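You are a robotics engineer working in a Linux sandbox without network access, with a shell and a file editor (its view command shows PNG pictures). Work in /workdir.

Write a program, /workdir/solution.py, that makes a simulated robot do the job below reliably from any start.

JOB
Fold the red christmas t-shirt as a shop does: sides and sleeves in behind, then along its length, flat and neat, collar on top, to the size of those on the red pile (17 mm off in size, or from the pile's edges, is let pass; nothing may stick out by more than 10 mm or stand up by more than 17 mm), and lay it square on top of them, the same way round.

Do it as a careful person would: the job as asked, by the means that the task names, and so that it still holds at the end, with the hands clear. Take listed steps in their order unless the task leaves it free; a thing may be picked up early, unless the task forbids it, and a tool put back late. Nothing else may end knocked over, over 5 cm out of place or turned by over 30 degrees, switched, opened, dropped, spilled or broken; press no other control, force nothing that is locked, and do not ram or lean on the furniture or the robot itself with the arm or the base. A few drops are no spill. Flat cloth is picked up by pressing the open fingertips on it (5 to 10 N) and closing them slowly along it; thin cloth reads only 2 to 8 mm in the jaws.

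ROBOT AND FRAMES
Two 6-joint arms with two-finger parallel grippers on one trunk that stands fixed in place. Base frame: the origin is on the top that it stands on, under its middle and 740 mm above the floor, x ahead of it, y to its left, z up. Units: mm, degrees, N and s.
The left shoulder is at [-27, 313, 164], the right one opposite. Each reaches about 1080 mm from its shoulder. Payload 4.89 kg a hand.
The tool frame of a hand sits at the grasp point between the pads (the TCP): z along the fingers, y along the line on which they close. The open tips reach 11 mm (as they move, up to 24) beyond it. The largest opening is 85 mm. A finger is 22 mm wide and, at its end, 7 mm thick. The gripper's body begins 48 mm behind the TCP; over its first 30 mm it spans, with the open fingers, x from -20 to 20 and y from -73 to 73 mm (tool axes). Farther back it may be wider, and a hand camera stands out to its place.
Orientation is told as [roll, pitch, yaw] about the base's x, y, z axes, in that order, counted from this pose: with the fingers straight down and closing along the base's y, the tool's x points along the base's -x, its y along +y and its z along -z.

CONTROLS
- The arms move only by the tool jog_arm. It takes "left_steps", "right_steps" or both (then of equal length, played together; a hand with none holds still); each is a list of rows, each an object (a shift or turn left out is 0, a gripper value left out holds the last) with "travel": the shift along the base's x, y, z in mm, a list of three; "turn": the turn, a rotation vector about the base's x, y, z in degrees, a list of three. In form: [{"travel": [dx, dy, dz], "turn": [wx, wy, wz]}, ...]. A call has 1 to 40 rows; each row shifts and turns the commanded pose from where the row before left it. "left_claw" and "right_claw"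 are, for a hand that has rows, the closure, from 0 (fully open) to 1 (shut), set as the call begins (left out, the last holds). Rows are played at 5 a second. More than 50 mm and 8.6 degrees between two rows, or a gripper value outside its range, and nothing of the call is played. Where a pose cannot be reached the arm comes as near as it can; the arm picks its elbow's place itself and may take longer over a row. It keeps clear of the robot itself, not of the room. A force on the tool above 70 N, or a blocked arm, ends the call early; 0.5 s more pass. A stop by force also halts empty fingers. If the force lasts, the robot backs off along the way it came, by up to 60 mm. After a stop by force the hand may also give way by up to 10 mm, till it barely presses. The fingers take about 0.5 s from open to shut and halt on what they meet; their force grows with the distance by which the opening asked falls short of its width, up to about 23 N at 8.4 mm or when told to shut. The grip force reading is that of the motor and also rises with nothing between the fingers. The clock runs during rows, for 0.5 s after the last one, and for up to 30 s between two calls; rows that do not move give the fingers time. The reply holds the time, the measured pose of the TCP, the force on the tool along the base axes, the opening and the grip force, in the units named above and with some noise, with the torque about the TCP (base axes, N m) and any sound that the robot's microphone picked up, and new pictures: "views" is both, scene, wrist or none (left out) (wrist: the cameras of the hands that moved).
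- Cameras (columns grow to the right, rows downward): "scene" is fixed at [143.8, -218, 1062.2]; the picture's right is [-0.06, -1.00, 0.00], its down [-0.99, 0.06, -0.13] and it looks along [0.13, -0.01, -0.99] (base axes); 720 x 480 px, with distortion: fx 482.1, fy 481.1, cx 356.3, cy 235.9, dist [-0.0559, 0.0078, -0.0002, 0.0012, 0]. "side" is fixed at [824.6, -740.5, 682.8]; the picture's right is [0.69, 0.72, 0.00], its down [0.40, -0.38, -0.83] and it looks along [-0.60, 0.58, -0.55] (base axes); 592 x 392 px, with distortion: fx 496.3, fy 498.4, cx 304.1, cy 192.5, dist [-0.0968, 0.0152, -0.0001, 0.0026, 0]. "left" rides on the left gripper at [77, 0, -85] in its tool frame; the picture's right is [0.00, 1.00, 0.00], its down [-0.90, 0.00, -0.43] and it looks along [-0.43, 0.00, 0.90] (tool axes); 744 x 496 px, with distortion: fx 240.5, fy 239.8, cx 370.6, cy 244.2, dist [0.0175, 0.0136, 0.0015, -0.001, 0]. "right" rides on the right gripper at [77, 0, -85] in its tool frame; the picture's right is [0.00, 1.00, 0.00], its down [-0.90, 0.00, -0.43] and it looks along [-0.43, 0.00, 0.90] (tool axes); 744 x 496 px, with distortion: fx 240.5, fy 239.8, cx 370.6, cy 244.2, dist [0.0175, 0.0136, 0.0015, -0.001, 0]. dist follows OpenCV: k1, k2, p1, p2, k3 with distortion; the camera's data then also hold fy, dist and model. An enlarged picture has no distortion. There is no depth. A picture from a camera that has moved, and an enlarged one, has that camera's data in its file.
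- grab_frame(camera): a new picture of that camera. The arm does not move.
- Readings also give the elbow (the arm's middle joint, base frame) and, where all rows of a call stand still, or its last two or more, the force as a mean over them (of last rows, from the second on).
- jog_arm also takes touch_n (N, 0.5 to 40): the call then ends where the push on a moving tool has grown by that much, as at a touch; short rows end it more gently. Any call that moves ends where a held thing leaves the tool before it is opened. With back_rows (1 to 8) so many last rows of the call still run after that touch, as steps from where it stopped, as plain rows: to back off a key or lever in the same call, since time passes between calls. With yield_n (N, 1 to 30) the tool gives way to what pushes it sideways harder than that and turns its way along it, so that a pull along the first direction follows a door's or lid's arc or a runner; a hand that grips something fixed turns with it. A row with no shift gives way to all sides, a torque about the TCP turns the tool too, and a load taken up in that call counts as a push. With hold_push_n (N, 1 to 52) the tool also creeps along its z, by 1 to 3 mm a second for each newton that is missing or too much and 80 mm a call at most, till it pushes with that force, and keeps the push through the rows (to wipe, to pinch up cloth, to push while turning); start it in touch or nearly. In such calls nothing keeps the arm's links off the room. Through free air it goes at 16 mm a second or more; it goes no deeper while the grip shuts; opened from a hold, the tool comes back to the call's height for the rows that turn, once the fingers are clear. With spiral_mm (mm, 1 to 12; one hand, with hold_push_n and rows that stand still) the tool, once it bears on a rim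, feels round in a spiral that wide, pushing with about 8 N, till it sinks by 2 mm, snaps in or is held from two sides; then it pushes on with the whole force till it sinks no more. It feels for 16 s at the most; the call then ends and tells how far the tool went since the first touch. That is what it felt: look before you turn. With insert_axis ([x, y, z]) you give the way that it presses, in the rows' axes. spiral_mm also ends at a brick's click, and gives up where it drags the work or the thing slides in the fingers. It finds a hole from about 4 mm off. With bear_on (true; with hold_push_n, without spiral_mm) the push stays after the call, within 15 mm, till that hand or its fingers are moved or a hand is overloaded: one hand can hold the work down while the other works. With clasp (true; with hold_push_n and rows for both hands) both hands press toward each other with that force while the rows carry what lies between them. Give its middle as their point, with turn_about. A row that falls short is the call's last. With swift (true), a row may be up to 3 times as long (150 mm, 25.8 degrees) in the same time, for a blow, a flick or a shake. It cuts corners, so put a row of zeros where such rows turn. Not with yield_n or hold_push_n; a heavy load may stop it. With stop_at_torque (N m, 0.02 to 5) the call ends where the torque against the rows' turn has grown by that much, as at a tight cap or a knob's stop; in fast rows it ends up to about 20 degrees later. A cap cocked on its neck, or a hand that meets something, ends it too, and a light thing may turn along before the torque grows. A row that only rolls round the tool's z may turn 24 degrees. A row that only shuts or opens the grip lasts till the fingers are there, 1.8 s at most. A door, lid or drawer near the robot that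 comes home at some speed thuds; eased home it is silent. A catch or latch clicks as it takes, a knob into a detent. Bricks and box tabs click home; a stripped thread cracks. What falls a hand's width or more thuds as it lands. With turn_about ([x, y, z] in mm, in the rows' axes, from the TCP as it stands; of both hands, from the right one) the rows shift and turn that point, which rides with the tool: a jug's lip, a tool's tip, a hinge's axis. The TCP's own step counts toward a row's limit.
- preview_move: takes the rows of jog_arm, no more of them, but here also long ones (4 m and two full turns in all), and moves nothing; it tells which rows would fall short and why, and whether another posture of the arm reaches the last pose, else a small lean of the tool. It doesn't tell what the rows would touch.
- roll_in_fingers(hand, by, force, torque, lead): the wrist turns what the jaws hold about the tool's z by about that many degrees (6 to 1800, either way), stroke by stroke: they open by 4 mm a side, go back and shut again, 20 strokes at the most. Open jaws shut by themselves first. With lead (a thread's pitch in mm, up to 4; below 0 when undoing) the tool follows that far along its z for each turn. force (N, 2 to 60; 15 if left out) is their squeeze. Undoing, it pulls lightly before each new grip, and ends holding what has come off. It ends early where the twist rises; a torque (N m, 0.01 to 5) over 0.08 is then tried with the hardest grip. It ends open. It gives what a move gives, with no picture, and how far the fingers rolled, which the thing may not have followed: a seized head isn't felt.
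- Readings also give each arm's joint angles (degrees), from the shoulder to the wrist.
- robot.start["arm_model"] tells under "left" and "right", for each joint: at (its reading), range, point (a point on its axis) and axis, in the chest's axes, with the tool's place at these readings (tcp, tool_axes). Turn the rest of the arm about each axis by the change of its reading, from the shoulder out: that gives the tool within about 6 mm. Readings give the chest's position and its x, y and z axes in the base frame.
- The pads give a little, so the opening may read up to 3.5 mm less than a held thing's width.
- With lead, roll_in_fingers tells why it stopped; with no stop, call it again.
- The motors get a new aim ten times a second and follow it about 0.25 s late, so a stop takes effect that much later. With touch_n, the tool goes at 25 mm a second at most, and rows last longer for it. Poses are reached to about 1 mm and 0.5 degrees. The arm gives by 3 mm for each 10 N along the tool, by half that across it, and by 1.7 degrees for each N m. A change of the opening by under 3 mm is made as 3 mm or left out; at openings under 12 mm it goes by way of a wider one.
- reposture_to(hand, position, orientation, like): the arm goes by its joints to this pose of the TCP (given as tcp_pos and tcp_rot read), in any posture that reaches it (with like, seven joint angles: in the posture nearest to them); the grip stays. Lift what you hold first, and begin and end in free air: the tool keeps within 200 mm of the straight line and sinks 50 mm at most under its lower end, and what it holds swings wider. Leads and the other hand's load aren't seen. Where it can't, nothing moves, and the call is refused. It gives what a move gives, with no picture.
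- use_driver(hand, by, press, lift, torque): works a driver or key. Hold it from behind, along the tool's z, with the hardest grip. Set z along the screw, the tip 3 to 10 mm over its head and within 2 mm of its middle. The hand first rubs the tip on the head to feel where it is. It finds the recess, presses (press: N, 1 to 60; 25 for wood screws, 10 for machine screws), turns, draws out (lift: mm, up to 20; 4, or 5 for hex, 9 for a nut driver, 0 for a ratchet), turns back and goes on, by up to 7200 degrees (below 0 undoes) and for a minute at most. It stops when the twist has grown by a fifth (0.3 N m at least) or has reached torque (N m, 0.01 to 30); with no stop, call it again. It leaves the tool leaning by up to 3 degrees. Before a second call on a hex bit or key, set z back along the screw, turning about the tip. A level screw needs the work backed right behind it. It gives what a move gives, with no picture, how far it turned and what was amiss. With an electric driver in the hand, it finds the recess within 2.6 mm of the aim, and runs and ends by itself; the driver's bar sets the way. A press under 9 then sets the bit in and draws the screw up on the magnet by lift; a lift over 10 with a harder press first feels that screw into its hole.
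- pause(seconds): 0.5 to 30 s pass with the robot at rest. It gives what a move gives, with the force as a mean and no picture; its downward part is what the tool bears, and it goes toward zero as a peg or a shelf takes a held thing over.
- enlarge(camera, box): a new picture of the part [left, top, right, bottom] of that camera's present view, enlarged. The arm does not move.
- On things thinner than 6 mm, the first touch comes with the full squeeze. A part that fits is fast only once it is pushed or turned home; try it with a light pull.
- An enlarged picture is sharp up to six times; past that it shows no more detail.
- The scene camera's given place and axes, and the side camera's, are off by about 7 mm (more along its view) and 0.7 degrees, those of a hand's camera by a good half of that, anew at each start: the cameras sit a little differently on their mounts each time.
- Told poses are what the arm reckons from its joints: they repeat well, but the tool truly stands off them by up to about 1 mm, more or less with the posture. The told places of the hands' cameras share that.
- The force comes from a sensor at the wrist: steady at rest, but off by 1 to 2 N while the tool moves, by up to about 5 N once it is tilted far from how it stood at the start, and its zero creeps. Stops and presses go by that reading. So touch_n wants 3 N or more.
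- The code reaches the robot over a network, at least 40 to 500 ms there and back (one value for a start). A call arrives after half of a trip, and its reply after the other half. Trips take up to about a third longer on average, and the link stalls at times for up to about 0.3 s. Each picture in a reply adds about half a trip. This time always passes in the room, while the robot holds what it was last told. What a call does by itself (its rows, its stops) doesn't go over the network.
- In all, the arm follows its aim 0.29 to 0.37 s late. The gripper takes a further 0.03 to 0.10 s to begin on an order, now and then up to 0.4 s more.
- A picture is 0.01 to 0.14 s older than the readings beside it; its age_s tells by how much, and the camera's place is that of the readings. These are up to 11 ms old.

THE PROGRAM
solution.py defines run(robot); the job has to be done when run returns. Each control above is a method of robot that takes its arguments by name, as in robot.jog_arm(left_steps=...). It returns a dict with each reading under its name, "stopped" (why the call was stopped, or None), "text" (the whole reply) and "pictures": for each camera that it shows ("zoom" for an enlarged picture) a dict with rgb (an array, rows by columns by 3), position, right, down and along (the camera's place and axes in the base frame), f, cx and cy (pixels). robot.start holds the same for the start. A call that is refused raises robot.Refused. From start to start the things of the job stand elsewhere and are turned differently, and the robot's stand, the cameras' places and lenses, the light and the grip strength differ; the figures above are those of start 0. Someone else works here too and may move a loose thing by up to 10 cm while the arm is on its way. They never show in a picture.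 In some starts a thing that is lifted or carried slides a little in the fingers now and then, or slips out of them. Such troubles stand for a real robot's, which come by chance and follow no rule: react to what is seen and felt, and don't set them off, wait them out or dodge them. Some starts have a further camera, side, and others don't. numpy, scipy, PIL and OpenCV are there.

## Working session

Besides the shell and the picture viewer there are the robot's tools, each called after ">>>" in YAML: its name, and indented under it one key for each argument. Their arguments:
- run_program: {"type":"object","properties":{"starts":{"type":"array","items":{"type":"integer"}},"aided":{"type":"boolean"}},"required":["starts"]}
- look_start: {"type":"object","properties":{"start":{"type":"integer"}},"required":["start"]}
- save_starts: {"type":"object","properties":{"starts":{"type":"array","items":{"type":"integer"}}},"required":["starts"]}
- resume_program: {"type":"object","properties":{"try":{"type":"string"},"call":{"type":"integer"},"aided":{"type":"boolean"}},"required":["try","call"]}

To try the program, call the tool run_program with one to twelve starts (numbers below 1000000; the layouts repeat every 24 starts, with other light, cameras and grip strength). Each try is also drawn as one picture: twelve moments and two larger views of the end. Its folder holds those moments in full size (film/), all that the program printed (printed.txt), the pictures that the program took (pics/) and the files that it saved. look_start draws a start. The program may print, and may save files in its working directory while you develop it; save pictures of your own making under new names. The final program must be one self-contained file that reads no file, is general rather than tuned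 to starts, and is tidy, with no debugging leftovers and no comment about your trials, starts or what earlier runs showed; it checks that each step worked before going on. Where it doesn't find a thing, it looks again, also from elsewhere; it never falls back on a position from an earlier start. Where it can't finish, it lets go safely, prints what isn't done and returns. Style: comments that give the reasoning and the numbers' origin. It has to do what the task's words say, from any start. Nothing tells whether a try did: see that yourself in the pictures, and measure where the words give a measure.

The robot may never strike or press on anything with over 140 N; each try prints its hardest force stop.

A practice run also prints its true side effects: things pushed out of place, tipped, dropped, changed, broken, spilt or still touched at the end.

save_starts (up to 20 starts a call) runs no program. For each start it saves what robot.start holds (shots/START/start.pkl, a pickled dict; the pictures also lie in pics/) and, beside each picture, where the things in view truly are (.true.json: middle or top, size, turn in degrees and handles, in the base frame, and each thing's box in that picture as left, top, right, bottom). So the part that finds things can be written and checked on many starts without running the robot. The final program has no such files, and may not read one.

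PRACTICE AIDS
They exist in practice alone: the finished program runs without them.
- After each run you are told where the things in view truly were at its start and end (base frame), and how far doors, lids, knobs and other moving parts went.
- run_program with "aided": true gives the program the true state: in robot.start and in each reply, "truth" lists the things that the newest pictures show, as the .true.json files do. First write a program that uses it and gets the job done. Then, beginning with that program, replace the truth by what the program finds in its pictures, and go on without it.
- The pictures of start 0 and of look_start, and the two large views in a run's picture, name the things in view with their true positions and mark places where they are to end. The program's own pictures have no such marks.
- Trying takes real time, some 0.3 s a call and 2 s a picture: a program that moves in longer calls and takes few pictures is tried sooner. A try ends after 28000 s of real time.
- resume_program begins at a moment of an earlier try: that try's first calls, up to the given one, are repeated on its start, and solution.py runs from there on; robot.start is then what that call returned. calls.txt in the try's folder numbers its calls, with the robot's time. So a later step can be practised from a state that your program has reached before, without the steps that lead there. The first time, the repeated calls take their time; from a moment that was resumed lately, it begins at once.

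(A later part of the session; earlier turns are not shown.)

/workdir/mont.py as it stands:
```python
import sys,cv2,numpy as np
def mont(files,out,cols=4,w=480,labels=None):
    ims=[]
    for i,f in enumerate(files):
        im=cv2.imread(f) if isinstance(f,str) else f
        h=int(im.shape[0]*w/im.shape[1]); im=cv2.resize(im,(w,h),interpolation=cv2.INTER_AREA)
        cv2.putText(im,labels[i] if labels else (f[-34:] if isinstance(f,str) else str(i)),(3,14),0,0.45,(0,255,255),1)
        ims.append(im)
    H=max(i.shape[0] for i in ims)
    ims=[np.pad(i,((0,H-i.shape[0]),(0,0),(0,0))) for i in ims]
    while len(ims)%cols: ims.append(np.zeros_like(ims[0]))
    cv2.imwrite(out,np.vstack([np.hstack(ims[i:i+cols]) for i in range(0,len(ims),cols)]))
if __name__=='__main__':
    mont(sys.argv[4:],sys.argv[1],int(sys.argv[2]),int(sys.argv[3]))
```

```bash
cd /workdir; cat src/e_table.py src/h_job.py src/f_spread.py
```

```text
class Table:
    """The table's far end, the pile and the shirt, as the hand cameras show them."""

    def __init__(self, arms):
        self.arms, self.mounts = arms, np.zeros((2, 6))
        self.fence(520.0)           # room for a first look; the far side may be a wall
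        views = [self.look(np.array([260.0, 110 * s]), 380, hand, 90 * s) for hand, s in ((0, 1), (1, -1))]
        self.find_end(views)
        self.top = 40.0             # a first guess at the pile's height
        self.search_pile(views)
        self.calibrate()
        self.measure_pile()

    def fence(self, wall):
        # A wall behind the robot is out of the cameras' sight; it can be no
        # nearer than the pole of the scene camera, which leans back to x = -205.
        self.wall = wall
        self.arms.walls = [(np.array([1.0, 0, 0]), wall - 8), (np.array([-1.0, 0, 0]), 205.0)]

    def look(self, place, z, hand=None, yaw=0.0):
        """A picture of a place, with the fingertips at height z. A lean of 15
        degrees and this lead put the place in the middle of what the fingers
        leave free."""
        arms = self.arms
        if hand is None:
            hand = 1 - arms.holding[0] if arms.holding else int(place[1] < 0)
        tips = np.minimum(place + heading(yaw) * (63 + 0.14 * z), (self.wall - 130, np.inf))
        goals = {hand: at(tips, z, yaw, 15 * heading(yaw), VIEWING)}
        if 1 - hand not in arms.holding:
            goals[1 - hand] = parked(1 - hand, np.clip(arms.poses[1 - hand, 3], -100, 100))
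        arms.gaps[hand] = OPEN
        arms.play(arms.way_to({h: [goal] for h, goal in goals.items()}), rest=1)
        arms.read_back()
        return self.view(hand)

    def view(self, hand):
        """A picture from where that hand is now; with no hand, the scene camera's."""
        arms, camera = self.arms, "scene" if hand is None else HANDS[hand]
        picture = arms.robot.grab_frame(camera=camera)["pictures"][camera]
        balls = np.concatenate([arm_shape(h, arms.poses[h], arms.gaps[h])[0] for h in (0, 1)] + [STAND_BALLS])
        # The radii hold a safety margin of about a fifth that hides nothing.
        return View(picture, np.zeros(6) if hand is None else self.mounts[hand], balls, 0.8 * np.r_[BALL_RADIUS, BALL_RADIUS, STAND_RADIUS])

    def find_end(self, views):
        """The table ends where the colour steps most along x: at the dark foot
        of a wall, or at an edge beyond which the bluish floor shows."""
        part = (MAP[:, 0, 0] > 330)[:, None], np.abs(MAP[0, :, 1]) < 330
        part = np.ix_(np.flatnonzero(part[0]), np.flatnonzero(part[1])[::6])
        places, steps = MAP[part], []
        for view in views:
            rgb = view.map(0)[part]
            bare = view.shows(places.reshape(-1, 2), 0).reshape(places.shape[:2])
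            bare = ndimage.binary_erosion(bare & (redness(rgb) < RED) & (rgb.min(-1) > 40), np.ones((9, 1)))
            step = ndimage.gaussian_filter1d(np.log(rgb + 5), 2, axis=0, order=1)
            steps.append(np.ma.masked_array(step, np.dstack([~bare] * 3)))
        steps = np.ma.concatenate(steps, 1)
        profile = np.ma.median(steps, axis=1).filled(0) * (steps.count(1) > 10)
        k = np.argmax(length(profile))
        red, _, blue = profile[max(k - 10, 0):k + 10].sum(0)
        self.end = places[k, 0, 0]
        # Blue gains about 18 % on red over an edge, and nothing on a wall.
        self.fence(2000.0 if blue - red > 0.08 else self.end - 8)
        # Up to here a hand can pinch: on the table, and with room for its knuckles.
        self.reach = min(self.end - 20, self.wall - 70)
        log("end", self.end, float(blue - red))  # DEV

    def search_pile(self, views):
        """Find the pile in these pictures, or else in pictures from elsewhere."""
        places = [np.array([x, y]) for x in (180.0, 380.0) for y in (250.0, -250.0)]
        while True:
            found = [f for f in (find_pile(view, self.top) for view in views) if f and f[0] > 0.55]
            if found:
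                _, self.tree, self.pile = max(found, key=lambda f: f[0])
                return
            if not places:
                raise Trouble("the pile is not to be seen")
            views = [self.look(places.pop(0), 380)]

    def calibrate(self):
        """Both cameras look at the pile's tree from several sides. That gives
        the errors of their mounts, and the pile's height."""
        # Near the robot, the tree is hidden from some sides by an arm's shoulder.
        sights, inwards = [], -np.sign(self.tree[1])
        stations = ((90, 320, 0, 80), (0, 220, -60, 180), (0, 220, -60, -20), (-90, 320, 0, 80),
                    (0, 300, -120, 80), (45, 260, -40, 120), (-45, 260, -40, 120), (0, 380, -100, 0))
        for hand in (0, 1):
            count = len(sights)
            for yaw, z, ahead, aside in stations:
                place = np.array([max(self.tree[0], 220) + ahead, self.tree[1] + inwards * aside])
                with contextlib.suppress(Trouble):
                    view = self.look(place, z, hand, yaw * (1, -1)[hand])
                    sights += [(hand, view.picture, np.array(view.pixels(tree, self.top)))
                               for tree in view.trees(self.top) if length(tree - self.tree) < 30
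                               and view.shows(tree + 32 * heading(np.arange(0.0, 360, 45)), self.top).all()]
                if len(sights) >= count + 4:
                    break

        def misfit(x):
            # The mounts err by about 4 mm and 0.4 degrees; a tree is found to 0.5 px.
            mounts = x[3:].reshape(2, 6)
            errors = [(View(picture, mounts[hand]).pixels(x[:2], x[2]) - pixel) / 0.5 for hand, picture, pixel in sights]
            return np.concatenate(errors + [(x[:3] - start[:3]) / (30, 30, 10), (mounts / [3, 3, 3, 0.3, 0.3, 0.3]).ravel()])

        start = np.r_[self.tree, self.top, np.zeros(12)]
        best = optimize.least_squares(misfit, start, loss="soft_l1", f_scale=2).x
        self.tree, self.top, self.mounts = best[:2], best[2], best[3:].reshape(2, 6)
        log("calib", len(sights), best, misfit(best)[:2 * len(sights)] / 2)  # DEV

    def measure_pile(self):
        """The pile's top, from straight above, where its sides don't show."""
        for _ in range(3):
            view = self.look(self.pile.origin + (10, 0), 300)
            found = find_pile(view, self.top)
            if not found or found[0] < 0.55:
                self.search_pile([])
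                continue
            moved = length(found[2].origin - self.pile.origin)
            _, self.tree, self.pile = found
            patch = outlines(view.red(self.top) & filled(self.pile.corners(14)), 0)[0]
            if moved < 40 and view.shows(patch, self.top).mean() > 0.9:
                self.pile = Box(patch, self.pile.axis)
                break
        # The shirt is folded on the other side of the table, beyond `border`.
        self.side = -np.sign(self.pile.origin[1])
        self.border = (self.side * self.pile.corners()[:, 1]).max()
        log("pile", self.pile.origin, float(angle(self.pile.axis)) - 90, self.pile.size, self.top, self.tree, self.pile.local(self.tree))  # DEV
        snap("pile", view, self.top, self.pile.origin, 160, [self.pile.corners()])  # DEV

    def place(self, x, out):
        """The place at x, `out` mm to the working side."""
        return np.array([x, self.side * out], float)

    def can_pinch(self, places):
        """Whether open fingers (22 mm either way) stay on the table and off the pile."""
        return np.all((self.pile.distance(places) > 32) & (places[..., 0] < self.end - 14))

    def resting_place(self):
        """Where the shirt is put down after trouble."""
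        return self.place(min(320, self.end - 130), self.border + 230)

    def sight(self, view, z=CLOTH_Z, near=None):
        """The largest red patch beside the pile, or the one at a place; or None."""
        corners = self.pile.corners(8)
        corners = np.r_[view.onto(corners, self.top, z), view.onto(self.pile.corners(14), 0, z)]
        pile = filled(cv2.convexHull(np.float32(corners))[:, 0])
        red = view.red(z)
        loops = outlines(red & ~pile, 3000)
        if not loops:
            return None
        outline = loops[0] if near is None else max(loops, key=lambda loop: depth_in(loop, near))
        beside = outline + 7 * outward(outline)
        column, row = np.clip(cells(beside), 0, np.array(red.shape[::-1]) - 1).T
        seen = view.shows(beside, z) & ~pile[row, column] & (outline[:, 0] < self.end - 3)
        return Sight(view, red, outline, seen)

    def shirt(self, place, z=380, edge_z=CLOTH_Z, name="shirt"):
        """Look at the shirt; again if it is elsewhere or partly out of sight."""
        elsewhere = [self.place(x, out) for x, out in ((280, 250), (280, -50), (280, -330), (80, 200))]
        for _ in range(6):
            sight = self.sight(self.look(place, z), edge_z)
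            if sight is None:
                if not elsewhere:
                    break
                place, z = elsewhere.pop(0), 380
            elif sight.seen.all() or length(sight.middle - place) < 70:
                sight.name, sight.z = name, edge_z  # DEV
                return sight
            else:
                place = sight.middle
        raise Unseen("the shirt is not to be seen")
# ---------------------------------------------------------------------------
# The job
# ---------------------------------------------------------------------------

def job(table, spreader, place):
    sight = spreader.spread(place)
    if P["stop"] == "flat": raise Done  # DEV
    folder = Folder(table, sight)
    stacker = Stacker(table, *persist(folder.fold_length, folder.fold_sides()))
    table.measure_pile()
    persist(stacker.lay)
    seen = Inspection(table)
    good = seen.good()
    if P["nudge"] and seen.face_up():
        off = (seen.excess[2:] - seen.excess[:2]) / 2
        shift = -off if length(off) > 10 else unit(off) * -14
        with contextlib.suppress(Trouble):
            nudge(table, table.pile(*shift) - table.pile.origin)
            Inspection(table)
    return good


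def run(robot):
    arms = Arms(robot)
    table = Table(arms)
    save_table(table)  # DEV
    spreader = Spreader(table)
    place, on_pile = table.place(260, 110), False
    for _ in range(P["attempts"]):
        try:
            if on_pile:
                on_pile, place = False, spreader.take_from_pile()
            if job(table, spreader, place):
                return
            on_pile = True
        except Trouble as why:
            print("Trouble:", why)
            log("TROUBLE", why, traceback.extract_tb(why.__traceback__)[1:][-4:])  # DEV
            place = table.resting_place()
            arms.set_down(place)
# ---------------------------------------------------------------------------
# Spreading the shirt: flat, face down, its hem towards the pile's side
# ---------------------------------------------------------------------------

SIDES = np.array([[-1, 1], [1, 1]])


def both(places, z, yaws, lean=(0, 0), give=HOLDING):
    """Waypoints for two hands."""
    return np.array([at(place, height, yaw, lean, give)
                     for place, height, yaw in zip(places, np.broadcast_to(z, 2), np.broadcast_to(yaws, 2))])


def spanning(middle, direction, span):
    """Two places `span` apart, the second in that direction (degrees) from the first."""
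    return middle + np.outer((-0.5, 0.5), span * heading(direction))


def closing(direction):
    """The yaw at which the jaws close along a direction."""
    return angle(direction) + 90


class Spreader:
    """A heap is opened in steps. Held up by a tip, its lowest point is the far
    end of a diagonal. Laid out by that, it shows a sleeve; laid out by both
    sleeves, its hem; and laid out by the corners of its hem, it lies flat."""

    def __init__(self, table):
        self.table, self.arms = table, table.arms
        self.layout, self.tries = None, 0
        # After a lay towards the robot the cloth is bunched up till x = flat_from,
        # and `span` is how far apart the hands had held it.
        self.flat_from, self.span = -np.inf, 0

    def spread(self, place):
        """Gives the sight of the shirt as it lies ready for folding."""
        table, arms, failures = self.table, self.arms, 0
        self.layout = self.find_layout()
        for _ in range(P["lays"]):
            if arms.reply["time_s"] > P["tmax"]: raise Done  # DEV
            try:
                sight = table.shirt(place)
                sight.fit((self.flat_from, table.end), sight.guesses())
                on_table = sight.frame(*PATTERN.T)[:, 0] < table.end - 12
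                trunk = on_table & ((PATTERN[:, 1] < 220) | (np.abs(PATTERN[:, 0]) < 105))
                flat = self.flat_from < 0 and sight.agreement(on_table) > 0.55
                log("ready?", sight.agreement(trunk), sight.agreement(on_table), sight.frame.origin, float(angle(sight.frame.axis)), sight.print_shows(sight.frame))  # DEV
                if flat and sight.agreement(trunk) > 0.7 and self.lies_right(sight):
                    return sight
                hem = self.flat_hem(sight) if flat else sight.hem(self.flat_from)
                sleeve, tips = self.other_sleeve(sight), self.tips(sight)
                log("spread", sight.agreement(slice(None)), flat, hem is not None, sleeve is not None, arms.holding)  # DEV
                self.flat_from = -np.inf
                if sleeve and hem is None:
                    place = self.lay_by_sleeves(*sleeve)
                else:
                    arms.release(gap=25)
                    place = (self.lay_by_hem(sight, hem, flat, 4 * failures) if hem is not None and failures < 3
                             else self.lay_by_tail(tips))
                failures = 0
            except Unseen:
                arms.release(gap=25)
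                place = self.take_from_pile()
            except Trouble as why:
                print("Trying again:", why)
                log("TROUBLE", why, traceback.extract_tb(why.__traceback__)[1:][-4:])  # DEV
                failures, self.flat_from = failures + 1, -np.inf
                place = place if isinstance(why, Missed) else table.resting_place()
                arms.set_down(place)
        raise Trouble("the shirt does not come to lie flat")

    def lies_right(self, sight):
        frame = sight.frame
        return (not sight.print_shows(frame) and frame.axis[1] * self.table.side > 0.9
                and length(frame.origin - self.layout.origin) < 70)

    @staticmethod
    def flat_hem(sight):
        """The hem's corners; one that hangs over the table's edge is taken from the pattern."""
        tips = [sight.farthest(sight.frame(*unit(local - (0, 200))) - sight.frame.origin, sight.frame(*local), 50)
                for local in SIDES * HEM_CORNER]
        return np.array([tip[0] if tip else sight.frame(*local) for tip, local in zip(tips, SIDES * HEM_CORNER)])

    def other_sleeve(self, sight):
        """The tip of the sleeve that no hand holds, after a lay by a diagonal; or None."""
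        if not self.arms.holding:
            return None
        apex = sight.farthest(np.array([1.0, 0]), sight.middle, 400)
        tips = [sight.corner(local) for local in SIDES * SLEEVE_TIP
                if sight.agreement(slice(None)) > 0.2 and sight.frame(*local)[0] > self.flat_from]
        tips = [tip for tip in tips if tip and tip[0][0] > apex[0][0] - 60]
        # No two places but the ends of a diagonal are over 495 mm apart.
        return max(tips, key=lambda tip: tip[0][0]) if tips else apex if self.span > 495 else None

    def tips(self, sight):
        """Tips to hang the shirt from, the most promising first."""
        tips = [tip for tip in sight.tips() if self.table.can_pinch(tip[0] + 12 * tip[1])]
        if self.flat_from > 0:
            # What hung lowest between the hands is a corner that neither held.
            apex = sight.farthest(np.array([1.0, 0]), sight.middle, 400)
            flat = [sight.corner(local) for local in SIDES * HEM_CORNER if sight.frame(*local)[0] > self.flat_from]
            return [tip for tip in flat + [apex] if tip and self.table.can_pinch(tip[0] + 12 * tip[1])][:1] + tips

        # From the collar both hem corners hang equally low and would be caught
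        # together; of a heap's two ends, the blunter is less likely the collar.
        def bluntness(tip):
            return (filled(sight.outline) & (length(MAP - tip[0]) < 45)).sum()

        tips = sorted(tips[:2], key=bluntness, reverse=True) + tips[2:4]
        self.tries += 1     # after a try that led nowhere, another tip comes first
        return [tips[k] for k in np.roll(np.arange(len(tips)), 1 - self.tries)]

    def take_from_pile(self):
        """Open the shirt that lies on the pile, from a shoulder if that can be caught."""
        pile = self.table.pile
        tips = [(pile(u, w), -unit(pile(u, w) - pile.origin)) for u, w in ((-62, 85), (62, 85), (0, 10), (-62, -80), (62, -80))]
        for tip in tips:
            with contextlib.suppress(Unheld):
                return self.lay_by_tail([tip], self.table.top + 12)
        raise Trouble("the shirt is neither beside the pile nor on it")

    def lay_by_tail(self, tips, surface=0.0):
        """Hang the shirt from one tip, trail it over the table, and take its tail too."""
        table, arms = self.table, self.arms
        holder, outwards = int(table.side < 0), table.place(0, 1)
        x, out = min(380, table.end - 100, table.wall - 180), table.border + 120
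        for tip, inward in tips:
            with contextlib.suppress(Trouble):
                choice = arms.choose([[at(tip + 12 * inward, surface + z, closing(inward), give=give)]
                                      for z, give in ((0, TIPPING), (130, ALOFT))], 40, [(holder,)])
                log("tip", tip, inward)  # DEV
                arms.pinch(choice, -inward, 2)
                break
        else:
            raise Unheld("no tip of the shirt can be caught")
        yaw = 90 if arms.poses[holder, 3] > 0 else -90
        # The shirt's longest diagonal is 525 mm. The tail is dragged a little,
        # so that corners which hang at different lengths come apart.
        arms.move({holder: [arms.here(holder, (0, 0, 130 + 4 * surface), ALOFT)] + [
            at(table.place(x, out + far), z, yaw, give=ALOFT)
            for far, z in ((0, 540), (20, 490), (120, 400), (250, 320), (380, 260))]})
        for bite in (7, 13, 18):
            arms.check_hold()
            tail = table.sight(table.look(table.place(x - 30, out + 40), 280, 1 - holder))
            if tail: snap("tail", tail.view, 3, table.place(x, out + 100), 200)  # DEV
            # Nearer to the holding hand the cloth is in the air.
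            tail = tail and tail.farthest(-outwards, table.place(x, out + 30), 200)
            if not tail or not table.can_pinch(tail[0] + bite * tail[1]):
                raise Trouble("the shirt's tail is not to be seen")
            tip, inward = tail
            log("tail", tip, inward)  # DEV
            with contextlib.suppress(Missed):
                arms.pinch(arms.choose([[at(tip + bite * inward, 0, closing(inward), give=PINCHING)]], 32, [(1 - holder,)]), -inward)
                break
        else:
            raise Trouble("the shirt's tail can't be caught")
        # Below a diagonal, the other sleeve hangs 312 mm deep.
        self.span = self.hang([arms.here(h, (0, 0, 100 * (h != holder)), ALOFT) for h in (0, 1)])
        place = self.lay_towards_robot(self.span, 312 if self.span > 470 else 270)
        # That sleeve now lies farthest from the robot, and nearer to the hem's corner
        # than to the first sleeve. The hand on that one keeps its hold for now.
        red = MAP[table.view(None).red(CLOTH_Z)]
        red = red[(np.abs(red[:, 1] - place[1]) < 230) & (red[:, 0] < table.end + 20) & (table.pile.distance(red) > 40)]
        apex = red[red[:, 0] > red[:, 0].max() - 25].mean(0) if len(red) else place
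        log("apex", apex, arms.poses[:, :2])  # DEV
        arms.release(gap=25, hands=[int(np.argmin(length(arms.poses[:, :2] - apex)))])
        return place

    def lay_by_sleeves(self, tip, inward):
        """One hand holds a sleeve already; the other takes this tip."""
        table, arms = self.table, self.arms
        for bite in (12, 20, 28):
            grasp = np.minimum(tip + bite * inward, (table.reach, np.inf))
            if not table.can_pinch(grasp):
                continue
            with contextlib.suppress(Missed):
                arms.pinch(arms.choose([[at(grasp, 0, closing(inward), give=TIPPING)]], 36, [(1 - arms.holding[0],)]), -inward)
                break
        else:
            raise Missed("the sleeve can't be caught")
        span = self.hang([arms.here(h, (*(0.1 * (arms.poses[1 - h, :2] - arms.poses[h, :2])), 150), ALOFT) for h in (0, 1)])
        place = self.lay_towards_robot(span, SLEEVE_TIP[1] + 8)
        arms.release(gap=25)
        return place

    def hang(self, lifted):
        """Lift the shirt between the hands and draw it taut. Gives their distance."""
        table, arms = self.table, self.arms
        middle = table.place(min(400, table.wall - 130), table.border + 215)
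        places = spanning(middle, -90, max(length(arms.poses[0, :3] - arms.poses[1, :3]) - 15, 250))
        arms.follow([lifted, both(places, 380, np.floor(arms.poses[:, 3] / 180) * 180 + 90, give=ALOFT)])
        return arms.stretch(540)

    def lay_towards_robot(self, span, depth):
        """Draw the shirt, which hangs `depth` below the hands, over the table
        so that its lower edge lies flat."""
        table, arms = self.table, self.arms
        out, yaws, span = table.border + 215, arms.poses[:, 3], span - 12
        far, last_span = min(table.end - 48, table.wall - 110, 510), min(span - 50, 300)
        # The outer hand has to keep 205 mm from the base of its arm.
        beside = max(BASES[0, 1] - (out + last_span / 2), 0)
        near = max(BASES[0, 0] + np.sqrt(max(205 ** 2 - beside ** 2, 0)), 185) + 15
        # Trailing cloth sags so that each mm of height costs about 0.68 mm of
        # its length. The hands stop pulling where its edge has come to `far`.
        last_z = np.clip((depth - (far - near)) / 0.68, 45, 260)
        way = [both(spanning(table.place(x, out), -90, apart), z, yaws, give=ALOFT)
               for x, z, apart in ((far + 30, 370, span), (far + 30, 310, span),
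                                   ((far + near) / 2, (310 + last_z) / 2, span - 10),
                                   (near, last_z, min(span - 30, 380)), (near - 15, 22, last_span))]
        arms.follow(way)
        self.flat_from = near + 10
        log("laid", float(near), float(far), float(last_z))  # DEV
        return table.place((far + near) / 2 - 30, out)

    def find_layout(self):
        """Where the shirt shall lie: its hem beside the pile, and both the hem's corners in reach."""
        table = self.table
        x = min(table.end - 178, table.wall - 280, 330)
        # The collar has to touch down at x = 320 or more to pass the nearest arm's base.
        collar = max(min(x + 80, table.reach - 165), x + 45, P["collarx"])
        layout = Frame(table.place(x, max(table.border + 32, -110)), table.place(collar - x, 455))
        log("layouts", layout.origin, layout.axis)  # DEV
        return layout

    def lay_by_hem(self, sight, hem, flat, deeper):
        """Hang the shirt from its hem and draw it over the table, face down if that can be told."""
        table, arms, gap, bite = self.table, self.arms, P["hgap"], P["hbite"] + deeper
        frame = sight.frame if flat else Frame(hem.mean(0), across(hem[1] - hem[0]))
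        grasps = hem + bite * frame.axis + np.outer((13, -13), frame.right)
        grasps[:, 0] = np.minimum(grasps[:, 0], table.end - 20)
        grasps += np.outer(np.clip(34 - table.pile.distance(grasps), 0, 25), 1.3 * frame.axis)
        if not table.can_pinch(grasps):
            raise Trouble("the hem lies too near the pile")
        held = bite + gap / 2
        middle, direction = grasps.mean(0), angle(grasps[1] - grasps[0])
        span = min(length(grasps[1] - grasps[0]), 2 * HEM_CORNER[0] - 26)
        goal, axis = self.layout.origin, self.layout.axis
        # The collar touches down 470 mm from the hem's place and is then drawn a little.
        top, yaw = goal + 490 * axis, closing(frame.axis)
        lifted = middle + 100 * frame.axis

        def rising(turn):
            return [both(grasps, 0, yaw, give=PINCHING),
                    both(spanning(middle + 50 * frame.axis, direction, span - 20), 150, yaw, give=ALOFT)] + [
                both(spanning(lifted + t * (top - lifted), direction + share * turn, span - 20), z, yaw + share * turn, give=ALOFT)
                for t, share, z in ((0.1, 0.25, 400), (0.3, 0.6, 450), (0.65, 0.9, 450))]

        def laying(direction, span, yaws):
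            # The hem's edge ends `held` beyond the fingertips.
            return [both(spanning(goal + (held + far) * axis, direction, span), z, yaws, -lean * axis, give)
                    for far, z, lean, give in ((465, 440, 25, ALOFT), (465, 395, 25, ALOFT), (340, 340, 25, ALOFT),
                                               (170, 190, 20, ALOFT), (50, 50, 12, ALOFT), (0, 8, 7, HOLDING))]

        # Drawn with its trunk trailing as it now lies, the shirt keeps its upper
        # face up; after half a turn more it shows the other. Till it lies flat
        # the print may be covered, and a much easier way is then preferred.
        keep = wrap(angle(axis) - angle(frame.axis))
        worth = (1000 if flat else 10) * (1 if sight.print_shows(frame) else -1)
        choices = []
        for turn, bonus in ((keep, -worth), (keep - 180, worth), (keep + 180, worth)):
            # The arm on the working side ends at the nearer corner, or the arms would cross.
            order = (0, 1) if (heading(direction + turn)[0] > 0) == (table.side > 0) else (1, 0)
            try:
                if abs(turn) < (215 if flat else 150):
                    choice = arms.choose(rising(turn) + laying(direction + turn, span, yaw + turn), gap, [order])
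                    choices.append((choice.cost - bonus, turn, choice))
            except Trouble:
                continue
        if not choices:
            raise Trouble("the hem is out of reach")
        _, turn, choice = min(choices, key=lambda c: c[0])
        log("hem", float(keep), float(turn), worth, choice.hands, goal, axis)  # DEV

        def spanned(way, span):
            way = way.copy()
            way[..., :2] = way[..., :2].mean(1, keepdims=True) + unit(way[..., :2] - way[:, ::-1, :2]) * span / 2
            return way

        arms.pinch(choice, -frame.axis)
        arms.follow([*choice.way[1:5], *spanned(choice.way[5:6], span - 20)])
        span = arms.stretch(2 * HEM_CORNER[0]) - 8
        arms.follow(spanned(choice.way[6:], span), step=35)
        # The leading finger's corner is 22 mm from the hand's middle, and must not touch the pile.
        strokes = np.arange(0, held + 21, 5.0)
        free = table.pile.distance(arms.poses[arms.holding, None, :2] - np.outer(strokes, axis)) > 32
        log("wipes", np.max(strokes * free.cumprod(1), axis=1))  # DEV
        arms.release(np.outer(np.max(strokes * free.cumprod(1), axis=1), -axis), 25)
        return goal + 210 * axis
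```

```bash
cd /workdir; cat src/g_fold.py; cat rep.sh sheet.py t22.py
```

```text
# ---------------------------------------------------------------------------
# Folding
# ---------------------------------------------------------------------------

def edge(sight, frame, side, rows):
    """How far from the frame's middle line the outline runs on one side (+1 or -1), at some w."""
    u, w = frame.local(sight.outline).T
    return np.array([np.max(side * u[np.abs(w - row) < 4], initial=0) for row in rows])


def fold_in(sight, frame, side, rows, expected):
    """How far from the frame's middle line a fold shows between two rows. A
    sleeve may lie across it, so the inner part of the outline counts."""
    if sight is None:
        return expected
    u, w = frame.local(sight.outline).T
    fold = (sight.seen & (side * sight.normals @ frame.right > 0.85) & (np.abs(side * u - expected) < 30)
            & (w > rows[0]) & (w < rows[1]))
    log("   fold_in", side, int(fold.sum()), side * u[fold][::2])  # DEV
    return np.percentile(side * u[fold], 35) if fold.sum() > 3 else expected


def ends(sight, frame, columns):
    """The least and the greatest w of the outline, at some u."""
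    u, w = frame.local(sight.outline).T
    crossings = [w[np.abs(u - column) < 6] for column in columns]
    if min(map(len, crossings)) < 2:
        raise Trouble("the shirt has an odd shape")
    return np.array([(some.min(), some.max()) for some in crossings]).T


def straight(rows, values):
    """The straight line through most of the values, as a function of w."""
    slope, offset = stats.theilslopes(values, rows, method="joint")[:2]
    return lambda w: offset + slope * np.asarray(w, float)


def pulled(frame, side, rows, pulls):
    """The frame after its middle line was drawn to one side by `pulls` at two rows."""
    first, second = frame(side * pulls, rows)
    axis = unit(second - first)
    return Frame(first - rows[0] * axis, axis)


def drag(arms, choice, thickness, force):
    """Press on the cloth at the choice's first waypoints and take it along to its last."""
    arms.press(choice, thickness, force)
    last = choice.way[-1].copy()
    for h in choice.hands:
        last[h, 2] = arms.poses[h, 2] + lowest(last[h], choice.gap) - lowest(arms.poses[h], choice.gap)
    arms.move({h: [last[h]] for h in choice.hands}, step=16)
    arms.shift({h: (0, 0, 50) for h in choice.hands})


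def slide(arms, frame, goal, u, rows):
    """Press the shut fingers on two places of the cloth and draw it from one frame to another."""
    yaw, turn = closing(frame.axis), wrap(angle(goal.axis) - angle(frame.axis))
    log("slide", (goal(u, rows) - frame(u, rows)).ravel(), np.array(u, float))  # DEV
    drag(arms, arms.choose([both(frame(u, rows), 0, yaw, give=SLIDING),
                            both(goal(u, rows), 0, yaw + turn, give=SLIDING)], 0), 1, 7.5)
    return goal


def persist(step, *args):
    """Repeat a step, each time with a deeper bite, while the fingers miss the cloth."""
    for deeper in (0, 4, 8):
        try:
            return step(*args, deeper)
        except Missed as why:
            print("Trying again:", why)
            log("TROUBLE", why, traceback.extract_tb(why.__traceback__)[1:][-4:])  # DEV
    raise Trouble("the cloth can't be caught")


# A side is held at the hem's corner and on the sleeve's upper edge, 26 mm beyond
# the trunk's width: the rest of the sleeve then hangs down outside and comes to
# lie on the flap, short of the fold.
SIDE_HOLDS = np.array([[HEM_CORNER[0] - 11, 10.0], [P["hu"], 361.0 - 0.55 * (P["hu"] - 178)]])
SIDE_ROWS, SIDE_GAP = SIDE_HOLDS[:, 1], 30.0
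END_ZONES = ((12, 90), (330, 405))      # the rows by which a fold is judged for each of those holds
SLIDE_ROWS = np.array([60.0, 335.0])


class Folder:
    """Folds the shirt that lies face down. The table is too narrow for both
    its sides to be in reach at once, so it is slid to and fro."""

    def __init__(self, table, sight):
        self.table, self.arms, self.sight, self.frame = table, table.arms, sight, sight.frame
        self.far = int(np.sign(sight.frame.right[0]))

    def fold_sides(self):
        """The far side comes first: hanging over the table's edge, it would
        draw the shirt after it. Gives the frame of the strip that is left."""
        width = self.table.pile.size[0] + P["width"]
        self.slide_in()
        # Once let go, a fold eases outwards by 3 mm; over the other sleeve, by 10.
        persist(self.fold_side, self.far, np.full(2, width / 2 - 3), None)
        self.look_again(-self.far)
        if np.abs(self.far_fold() - width / 2).max() > 25:
            raise Trouble("the first fold lies too far from its line")
        self.slide_out()
        first = self.far_fold()
        log("first", first)  # DEV
        persist(self.fold_side, -self.far, width - first - (2, 10), first)
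        return self.frame

    def far_fold(self):
        return np.array([np.percentile(edge(self.sight, self.frame, self.far, np.arange(*zone, 8.0)), 70)
                         for zone in END_ZONES])

    def look_again(self, side):
        """Find the shirt near where it is expected, by one half of its trunk."""
        expected = self.frame
        self.sight = sight = self.table.shirt(expected(side * 30, 215), 340, name="half")
        half = (PATTERN[:, 0] * side > -60) & (PATTERN[:, 1] < 220)
        sight.fit((-np.inf, self.table.end), [expected])
        if sight.agreement(half) < 0.3:
            sight.fit((-np.inf, self.table.end), [expected] + [
                guess for guess in sight.guesses() if guess.axis @ expected.axis > 0.9
                and length(guess.origin - expected.origin) < 150])
        if sight.agreement(half) < 0.3:
            raise Trouble("the shirt does not lie flat any more")
        self.frame = sight.frame
        log("half", sight.frame.local(expected.origin), float(wrap(angle(sight.frame.axis) - angle(expected.axis))), edge(sight, sight.frame, -side, np.arange(10, 400, 32)))  # DEV

    def slide_in(self):
        """Draw the flat shirt towards the robot, while its far side is out of reach."""
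        for slack in (8, 20, 20):
            beyond = self.frame(self.far * SIDE_HOLDS[:, 0], SIDE_ROWS)[:, 0] - self.table.reach
            if beyond.max() < slack:
                return
            goal = pulled(self.frame, -self.far, SIDE_ROWS, np.maximum(beyond + 8, 0))
            self.frame = slide(self.arms, self.frame, goal, -self.far * P["inu"], SLIDE_ROWS)
            self.look_again(self.far)

    def elbow_room(self, frame):
        """How well a hand reaches the near sleeve of a shirt that lies there. It has to lean by
        20 degrees at 165 mm from its base; by more straight ahead of it, or beside the robot."""
        hold = frame(*(SIDE_HOLDS[1] * (-self.far, 1)))
        return (length(hold - self.table.place(*BASES[0, :2]))
                - 0.3 * max(abs(hold[1]) - 360, 0) - 0.35 * max(170 - hold[0], 0))

    def roomier(self, frame):
        """The nearest frame in which the near sleeve is in easy reach: farther out,
        then nearer to the pile. The far fold stays on the table, or its flap would fall open."""
        table, rows = self.table, np.array([0.0, 410.0])
        now, most = frame(0, rows), min(table.end - P["most"], table.wall - 135)
        for x in np.r_[np.arange(now[1, 0] - 40, most, 10), most]:
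            xs = np.minimum(np.maximum((x, x + 40), now[:, 0]), most)
            frame = Frame((xs[0], now[0, 1]), table.place(xs[1] - xs[0], rows[1]))
            if self.elbow_room(frame) > 200:
                break
        for _ in range(8):
            nearer = Frame(frame(0, -5), frame.axis)
            if self.elbow_room(frame) > 200 or table.pile.distance(nearer(-self.far * np.arange(-90, 161, 10.0), 0)).min() < 30:
                break
            frame = nearer
        return frame

    def slide_out(self):
        """Draw the half-folded shirt away from the robot, till its near side is in reach."""
        for enough, least in ((180, 10), (160, 22), (160, 22)):
            frame, goal = self.frame, self.roomier(self.frame)
            if self.elbow_room(frame) > enough or self.elbow_room(goal) < self.elbow_room(frame) + least:
                return
            u = np.minimum(self.table.reach - 8 - goal(0, SLIDE_ROWS)[:, 0], 60)
            self.frame = slide(self.arms, frame, goal, self.far * u, SLIDE_ROWS)
            self.look_again(-self.far)

    def side_way(self, frame, side, u, lines, deeper=0):
        """The best Choice for turning a side over from holds at u, and the frame afterwards."""
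        # Closing drags the cloth outwards by most of the inner finger's way.
        goal, choices = pulled(frame, side, SIDE_ROWS, np.array([11.0, 8.0])), []
        # A hand can lean only across its jaws' line, so near its base the
        # jaws on the sleeve are twisted from across the shirt towards its length.
        for twist in (0, 25, 45, 60, 75):
            jaws, rows = heading(np.array([0.0, -twist])), SIDE_ROWS - (0, deeper + twist / 9)
            held_u, held_w = (np.c_[u, rows] - SIDE_GAP / 2 * jaws).T
            yaw, line = closing(frame(side * jaws[:, 0], jaws[:, 1]) - frame.origin), lines + P["short"]
            flap = held_u - line
            way = [both(frame(side * u, rows), 0, yaw, give=PINCHING), both(frame(side * (u + 4), held_w), 14, yaw)]
            # The flap rolls over in a low arc, drawn 6 mm longer to keep it smooth.
            way += [both(goal(side * (line + out * flap), held_w + (0, 6)), z + up * np.minimum(0.8 * flap, 75), yaw)
                    for out, z, up in ((1, 14, 0), (0.5, 10, 0.7), (-0.1, 10, 1), (-0.7, 14, 0.5), (-1, 22, 0))]
            choices += [choice._replace(cost=choice.cost + twist / 15) for choice in self.arms.choices(way, SIDE_GAP)]
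            if any(choice.cost < 4 + twist / 15 for choice in choices):
                break
        return min(choices, key=lambda choice: choice.cost, default=None), goal

    def fold_side(self, side, lines, opposite, deeper):
        """Turn one side over, so that the fold's outside comes to u = lines;
        `opposite` is where the other side's fold runs, if there is one."""
        if deeper:
            self.look_again(side)
        arms, sight, frame = self.arms, self.sight, self.frame
        u = np.array([np.median(edge(sight, frame, side, row + np.array([-6, 2, 10]))) for row in SIDE_ROWS]) - 11
        u = np.minimum(u - (deeper, 0), (np.inf, SIDE_HOLDS[1, 0]))
        u -= np.maximum(frame(side * u, SIDE_ROWS)[:, 0] - (self.table.end - 20), 0)
        if np.any(u < lines + 30):
            raise Trouble("a side of the shirt does not lie flat")
        for nearer in (0, 12, 24):
            choice, goal = self.side_way(frame, side, u - (0, nearer), lines, deeper)
            if choice:
                break
        else:
            raise Trouble("a side of the shirt is out of reach")
        log("side", side, int(choice.cost), np.array(lines), u, nearer, goal.origin, float(angle(goal.axis)), choice.way[0, :, :6])  # DEV
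        arms.pinch(choice, side * frame.right)
        arms.follow(choice.way[1:], step=25, rest=1)
        # The flap has stopped short. Each hand's camera shows how far the fold
        # has still to roll; the hand goes twice as far.
        shifts = {}
        for k, hand in enumerate(choice.hands):
            near = self.table.sight(self.table.view(hand), 8.0, goal(0, SIDE_ROWS[k]))
            ahead = fold_in(near, goal, side, END_ZONES[k], lines[k] + P["short"]) - lines[k]
            log("trim", k, float(ahead))  # DEV
            if opposite is not None and k == 0:
                # At the hem the other fold shows too, and tells how far the whole shirt has slid.
                ahead += (fold_in(near, goal, -side, END_ZONES[k], opposite[k]) - opposite[k]) / 2
                log("trim+", float(ahead))  # DEV
            shifts[hand] = (*(-side * np.clip(2 * ahead, 0, 80) * goal.right), -9)
        arms.shift(shifts, step=14)
        arms.release()
        self.frame = goal

    def fold_length(self, frame, deeper):
        """Lay the hem on the shoulders. Gives the frame of the packet (at its
        fold, towards the collar), and the outline of its collar's end in that frame."""
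        table, arms, gap, bite = self.table, self.arms, 34, 12 + deeper
        sight = table.shirt(frame(0, 215), 300, 6.0, "strip")
        snap_sight(sight)  # DEV
        side_zoom(arms, "strip", frame(0, 290), 150)  # DEV
        box = Box(sight.outline, frame.axis)
        frame, rows = Frame(box(0, -box.size[1] / 2), box.axis), np.arange(14, 390, 8.0)
        left, right = (edge(sight, frame, side, rows) for side in (-1, 1))
        log("strip", box.size, left[::4], right[::4], ends(sight, frame, (-78, 78)))  # DEV
        if P["stop"] == "strip": raise Done  # DEV
        if not -16 - P["loose"] < box.size[0] - table.pile.size[0] < 22 + P["loose"] or abs(box.size[1] - NECK[1]) > 40:
            raise Trouble("the sides are not folded to the pile's width")
        # The strip may be a little bent; the collar's half gives the packet its line.
        hem_middle = frame(np.median((right - left)[:5]) / 2, 0)
        frame = pulled(frame, 1, rows[[0, -1]], straight(rows[22:], (right - left)[22:] / 2)(rows[[0, -1]]))
        columns = np.array([-68.0, 68.0])
        grasps = frame.local(hem_middle)[0] + columns
        held = ends(sight, frame, grasps)[0] + bite + gap / 2
        shoulders, model = ends(sight, frame, (-70, 70))[1].min(), frame.local(sight.outline)
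        # The hem's edge unrolls 29 mm beyond the fingers. It has to end 12 to 28 mm
        # short of the shoulders, for a pinch there to catch both halves; within
        # that, the fold goes where the packet gets the pile's length in the end.
        landing = 2 * (model[:, 1].max() - table.pile.size[1] - P["longer"]) - held.mean()
        landing = np.clip(landing, shoulders - P["lfar"], shoulders - P["lnear"])
        line = (held.mean() + landing) / 2
        flap = line - held
        # Drawn towards the pile's side, the collar comes away from the arm's base.
        # The first 25 mm of that only take up slack.
        pull = min(table.side * frame(0, shoulders)[1] - 235, table.side * frame(0, line)[1] - table.border - 55)
        pull = max(pull + 25, gap / 2 + 8)
        low, yaw = table.top + 30 if pull > 40 else 25, closing(frame.axis)

        def arc(goal, points):
            return [both(goal(1.03 * columns, line + out * flap), z, yaw) for out, z in points]

        goal, descent = Frame(frame(0, -pull), frame.axis), ((0.8, 65), (1, 20))
        choice = arms.choose([both(frame(grasps, held - gap / 2), 0, yaw, give=PINCHING),
                              both(frame(grasps, held - gap / 2 + 4), low, yaw)]
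                             + arc(goal, ((-1 + 0.002 * low, low), (-0.4, 115), (0.3, 115), *descent)), gap)
        arms.pinch(choice, -frame.axis, 2)
        arms.follow(choice.way[1:-2], step=30, rest=1)
        # Half way over, a hand's camera shows where the pull has left the collar.
        last, part, best = choice.way[-2:].copy(), model[:, 1] > shoulders - 90, 0.45
        for hand in (int(table.side < 0), int(table.side > 0)):
            collar = table.sight(table.view(hand), 6.0, goal(0, 370))
            found, share = collar.find(model, part, goal) if collar else (goal, 0)
            if collar: snap("arc", collar.view, 6.0, goal(0, 300), 200, [goal(*model.T)], [(p, (0, 255, 0)) for p in found(*model[part].T)])  # DEV
            log("arc", pull, landing, shoulders, share, goal.local(found(0, 400)), float(wrap(angle(found.axis) - angle(goal.axis))))  # DEV
            if share > best:
                best, better = share, found
            if best > 0.7:
                break
        if best > 0.45:
            last[..., :2], goal = better(*np.moveaxis(goal.local(last[..., :2]), -1, 0)), better
        arms.follow(last, step=30)
        arms.release(P["lwipe"] * goal.axis)
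        return Frame(goal(0, line), goal.axis), model - (0, line)
r=$1; shift; for k in "$@"; do echo "== $k"; grep -E "^(${PAT:-strip|packet|behind|inspect|TRUTH|nudge|TROUBLE|EXC})" runs/${r}_start$k/log.txt | sed -E 's/^(strip [^]]*\]).*/\1/; s/^(packet [^]]*\] [^]]*\] [^]]*\]).*/\1/; s/ pile err.*//; s/^(TROUBLE.{50}).*/\1/' | cut -c1-150; done
"""python3 sheet.py run out width cols start[:a-b]... -> one row of snaps per start"""
import sys,glob,cv2,numpy as np
from mont import mont
run,out,w,cols=sys.argv[1],sys.argv[2],int(sys.argv[3]),int(sys.argv[4]); pat=sys.argv[5].split(','); ims=[];L=[]
for k in sys.argv[6:]:
    fs=[f for f in sorted(glob.glob(f'runs/{run}_start{k}/s[0-9]*.png')) if any(p in f.split('/')[-1] for p in pat)]
    for f in fs:
        im=cv2.imread(f); h=max(im.shape[:2]); ims.append(np.pad(im,((0,h-im.shape[0]),(0,h-im.shape[1]),(0,0)))); L.append(f"{k} {f.split('/')[-1][1:-4]}")
mont(ims,out,cols,w,L)
import sys,re,ast,numpy as np,pickle
src=open('solution.py').read(); import os; os.chdir('/tmp/f_start0'); exec(src[:src.index('class Table')]); os.chdir('/workdir')
run=sys.argv[1]
for k in sys.argv[2:]:
    L=open(f'runs/{run}_start{k}/log.txt').read().split('\n'); T=pickle.load(open(f'runs/{run}_start{k}/table.pkl','rb'))
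    pf=Frame(T['pile'][0].mean(0),T['pile'][1]); j=[i for i,l in enumerate(L) if l.startswith('inspect')][0]; i=max(i for i,l in enumerate(L[:j]) if l.startswith('carry'))
    print('==',k,'pile',pf.origin.round(),round(float(angle(pf.axis))),'top',round(T['top']),L[i][:16])
    out=[]
    for a,b in zip(L[i:j],L[i+1:j+1]):
        m=re.findall(r'\| (\[[^]]*\]) F(\[[^]]*\]) ([0-9.]+)/',a)
        if len(m)==2 and re.match(r'   (lay/carry|carry/pinch|carry/release)',a):
            s=''
            for p,f,g in m:
                p=np.array(ast.literal_eval(p),float); ax=heading(p[3]+90); ax*=np.sign(ax@pf.axis) 
                s+=f"{np.r_[pf.local(p[:2]),p[2]].round().astype(int).tolist()} y{wrap(angle(ax)-angle(pf.axis)):.0f} l{pf.local(pf.origin+p[4:6]).round().astype(int).tolist()} F{ast.literal_eval(f)[2]} g{g} | "
            t=re.findall(r'\[(-?[0-9.]+), (-?[0-9.]+), (-?[0-9.]+)\]',b) if b.startswith('    T') else []
            s+=' '.join(str(np.r_[pf.local(np.array(q[:2],float)),float(q[2])].round().astype(int).tolist()) for q in t)
            out.append(s.replace(', ',','))
    print(*out[-6:],sep='\n')
```

```bash
cd /workdir; ls runs | tail -30; cat t2.py | head -60
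```

```text
023_start23
023_start4
023_start5
023_start9
024_start0
024_start1
024_start14
024_start16
024_start18
024_start19
024_start2
024_start20
024_start4
024_start5
024_start6
024_start8
025_start0
026_start1
027_start24
027_start25
027_start26
027_start28
027_start29
027_start31
027_start32
027_start37
027_start38
027_start40
027_start43
027_start46
"""dry run: kinematic robot, painted scene, scripted cloth"""
import sys,os,json,numpy as np
from fake import Fake
k=int(sys.argv[1]); os.makedirs(f'/tmp/f_start{k}',exist_ok=True); src=open('solution.py').read(); os.chdir(f'/tmp/f_start{k}'); open('log.txt','w'); os.system('rm -f s*.png')
exec(src); P['attempts']=1; P['pleast']=P['hleast']=1; exec(open('/workdir/dbg.py').read())
for a in sys.argv[2:]: P[a.split('=')[0]]=float(a.split('=')[1])
PILES={3:(154,201,117),10:(119,-204,-63),12:(277,292,75),15:(131,-200,-81),17:(106,-210,-87),22:(126,-223,-105),0:(128,219,116),1:(194,184,114),2:(264,175,86),4:(217,195,62),5:(209,-223,-64),6:(308,364,91),7:(218,152,65),8:(145,-207,-95),9:(134,-227,-90),11:(197,-207,-83),13:(176,-175,-72),14:(251,-272,-74),16:(267,-276,-99),18:(81,-209,-75),19:(297,217,88),20:(264,-224,-70),21:(282,212,102),23:(264,-119,-109)}
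try: PILES.update({int(a):b for a,b in json.load(open('/workdir/piles.json')).items()})
except Exception: pass
FA=LAY in (0,1,2,3,4,6,7,12,19,21); END={3:454,12:453,22:658,4:408,13:553,9:606,10:606,15:602,17:605,18:606}.get(LAY,450 if FA else 657)
px,py,pa=PILES[LAY]; PF=Frame((px,py),heading(pa+90.))
R=Fake(LAY); R.start['pictures'].pop('side',None); t=json.load(open(f'/workdir/shots/{LAY}/pics/000_scene.true.json'))['things']; t=[q for q in t if 'christmas' in q['name']]
c=np.array(t[0]['centre'][:2]) if t else np.array([230,-130*np.sign(py)]); CL=[c+heading(np.arange(0,360,30.)+LAY*40)*np.array([130,80,90,95,85,80,120,80,90,95,85,80])[:,None]]
def grab(camera):
    if camera=='scene': return dict(R.st,pictures={'scene':R.start['pictures']['scene']})
    p=dict(R.start['pictures'][camera]); T=Rotation.from_euler('xyz',R.st[camera+'_tcp_rot'],degrees=True).as_matrix()*[-1,1,-1]
    p.update(position=np.array(R.st[camera+'_tcp_pos'])+T@[77,0,-85],right=T@[0,1,0],down=T@unit([-.9,0,-.43]),along=T@unit([-.43,0,.9]))
    im=np.full((496,744,3),200,np.uint8); v=View(p)
    def poly(q,z,col):
        q=resampled(np.array(q,float)); cv2.fillPoly(im,[np.int32(np.stack(v.pixels(q,z),-1)*8)],col,cv2.LINE_AA,3)
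    poly([(END,-500),(END+400,-500),(END+400,500),(END,500)],0,(150,160,190) if FA else (240,240,240))
    for q in CL: poly(q,3,(160,40,50))
    poly(PF(*(FOLDED/2*[[-1,-1],[1,-1],[1,1],[-1,1]]).T),42,(160,40,50)); ring=heading(np.arange(0,360,10.))
    poly(PF(0,-55)+67*ring,42,(220,215,200)); poly(PF(0,-55)+25*ring,42,(40,130,70)); p['rgb']=im
    return dict(R.st,pictures={camera:p})
R.grab_frame=grab
def hook(cls,name,before=None,after=None):
    f=getattr(cls,name)
    def g(s,*a,**k):
        if before: before(s,*a)
        r=f(s,*a,**k)
        if after: after(s,r,*a)
        return r
    setattr(cls,name,g)
def tail(s,choice,*a):
    if not s.holding and len(choice.hands)==1:
        sg=-np.sign(py); b=(sg*PF(*(FOLDED/2*[[-1,-1],[1,-1],[1,1],[-1,1]]).T)[:,1]).max(); x=min(380,END-(100 if FA else 188))
        CL[:]=[np.array([(x,sg*(b+165)),(x+40,sg*(b+230)),(x+40,sg*(b+380)),(x-40,sg*(b+380)),(x-40,sg*(b+230))])]
hook(Arms,'pinch',tail)
def laid(s,r,*a):
    f=Frame((min(END-35,s.table.wall-110,460),r[1]),(-1,0)); CL[:]=[f(*np.array([(160,0),(162,240),(215,290),(-215,290),(-162,240),(-160,0)],float).T)]
hook(Spreader,'lay_towards_robot',after=laid)
S={}
def flat(s,r,*a):
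    CL[:]=[s.layout(*PATTERN.T)]; S['lo'],S['hi']=-999,999
hook(Spreader,'lay_by_hem',after=flat)
def paint(f): CL[:]=[f(np.clip(PATTERN[:,0],S['lo'],S['hi']),PATTERN[:,1])]
def folded(s,r,side,line,*a): S['hi' if side>0 else 'lo']=side*np.mean(line); paint(s.frame)
hook(Folder,'fold_side',after=folded); hook(Folder,'look_again',before=lambda s,f:paint(s.frame))
def packet(s,r,*a): CL[:]=[r(np.clip(PATTERN[:,0],-93,93),np.maximum(PATTERN[:,1]-208,0))]
def remeasure(s): packet(s,s.frame)
hook(Stacker,'measure',before=remeasure)
hook(Folder,'fold_length',after=lambda s,r,*a:packet(s,r[0])); hook(Stacker,'carry',after=lambda *a:CL.clear())
Stacker.left_behind=lambda s,g:np.zeros(2)
_os=Spreader.other_sleeve; _hem=Sight.hem; N=[0]
def os_(s,sight):
    if not s.arms.holding: return None
    N[0]=1; k=s.arms.holding[0]; return sight.farthest(unit([1,.3*(2*k-1)]),sight.middle,400)
def hem_(s,f): return _hem(s,f) if N[0]==2 else None
Spreader.other_sleeve=os_; Sight.hem=hem_
```

```bash
cd /workdir; python3 sheet.py 027 v/m.png 330 6 _packet,zpacket,zheld,final 25 29 31 37 38 40 && echo ok
```

```text
ok
```

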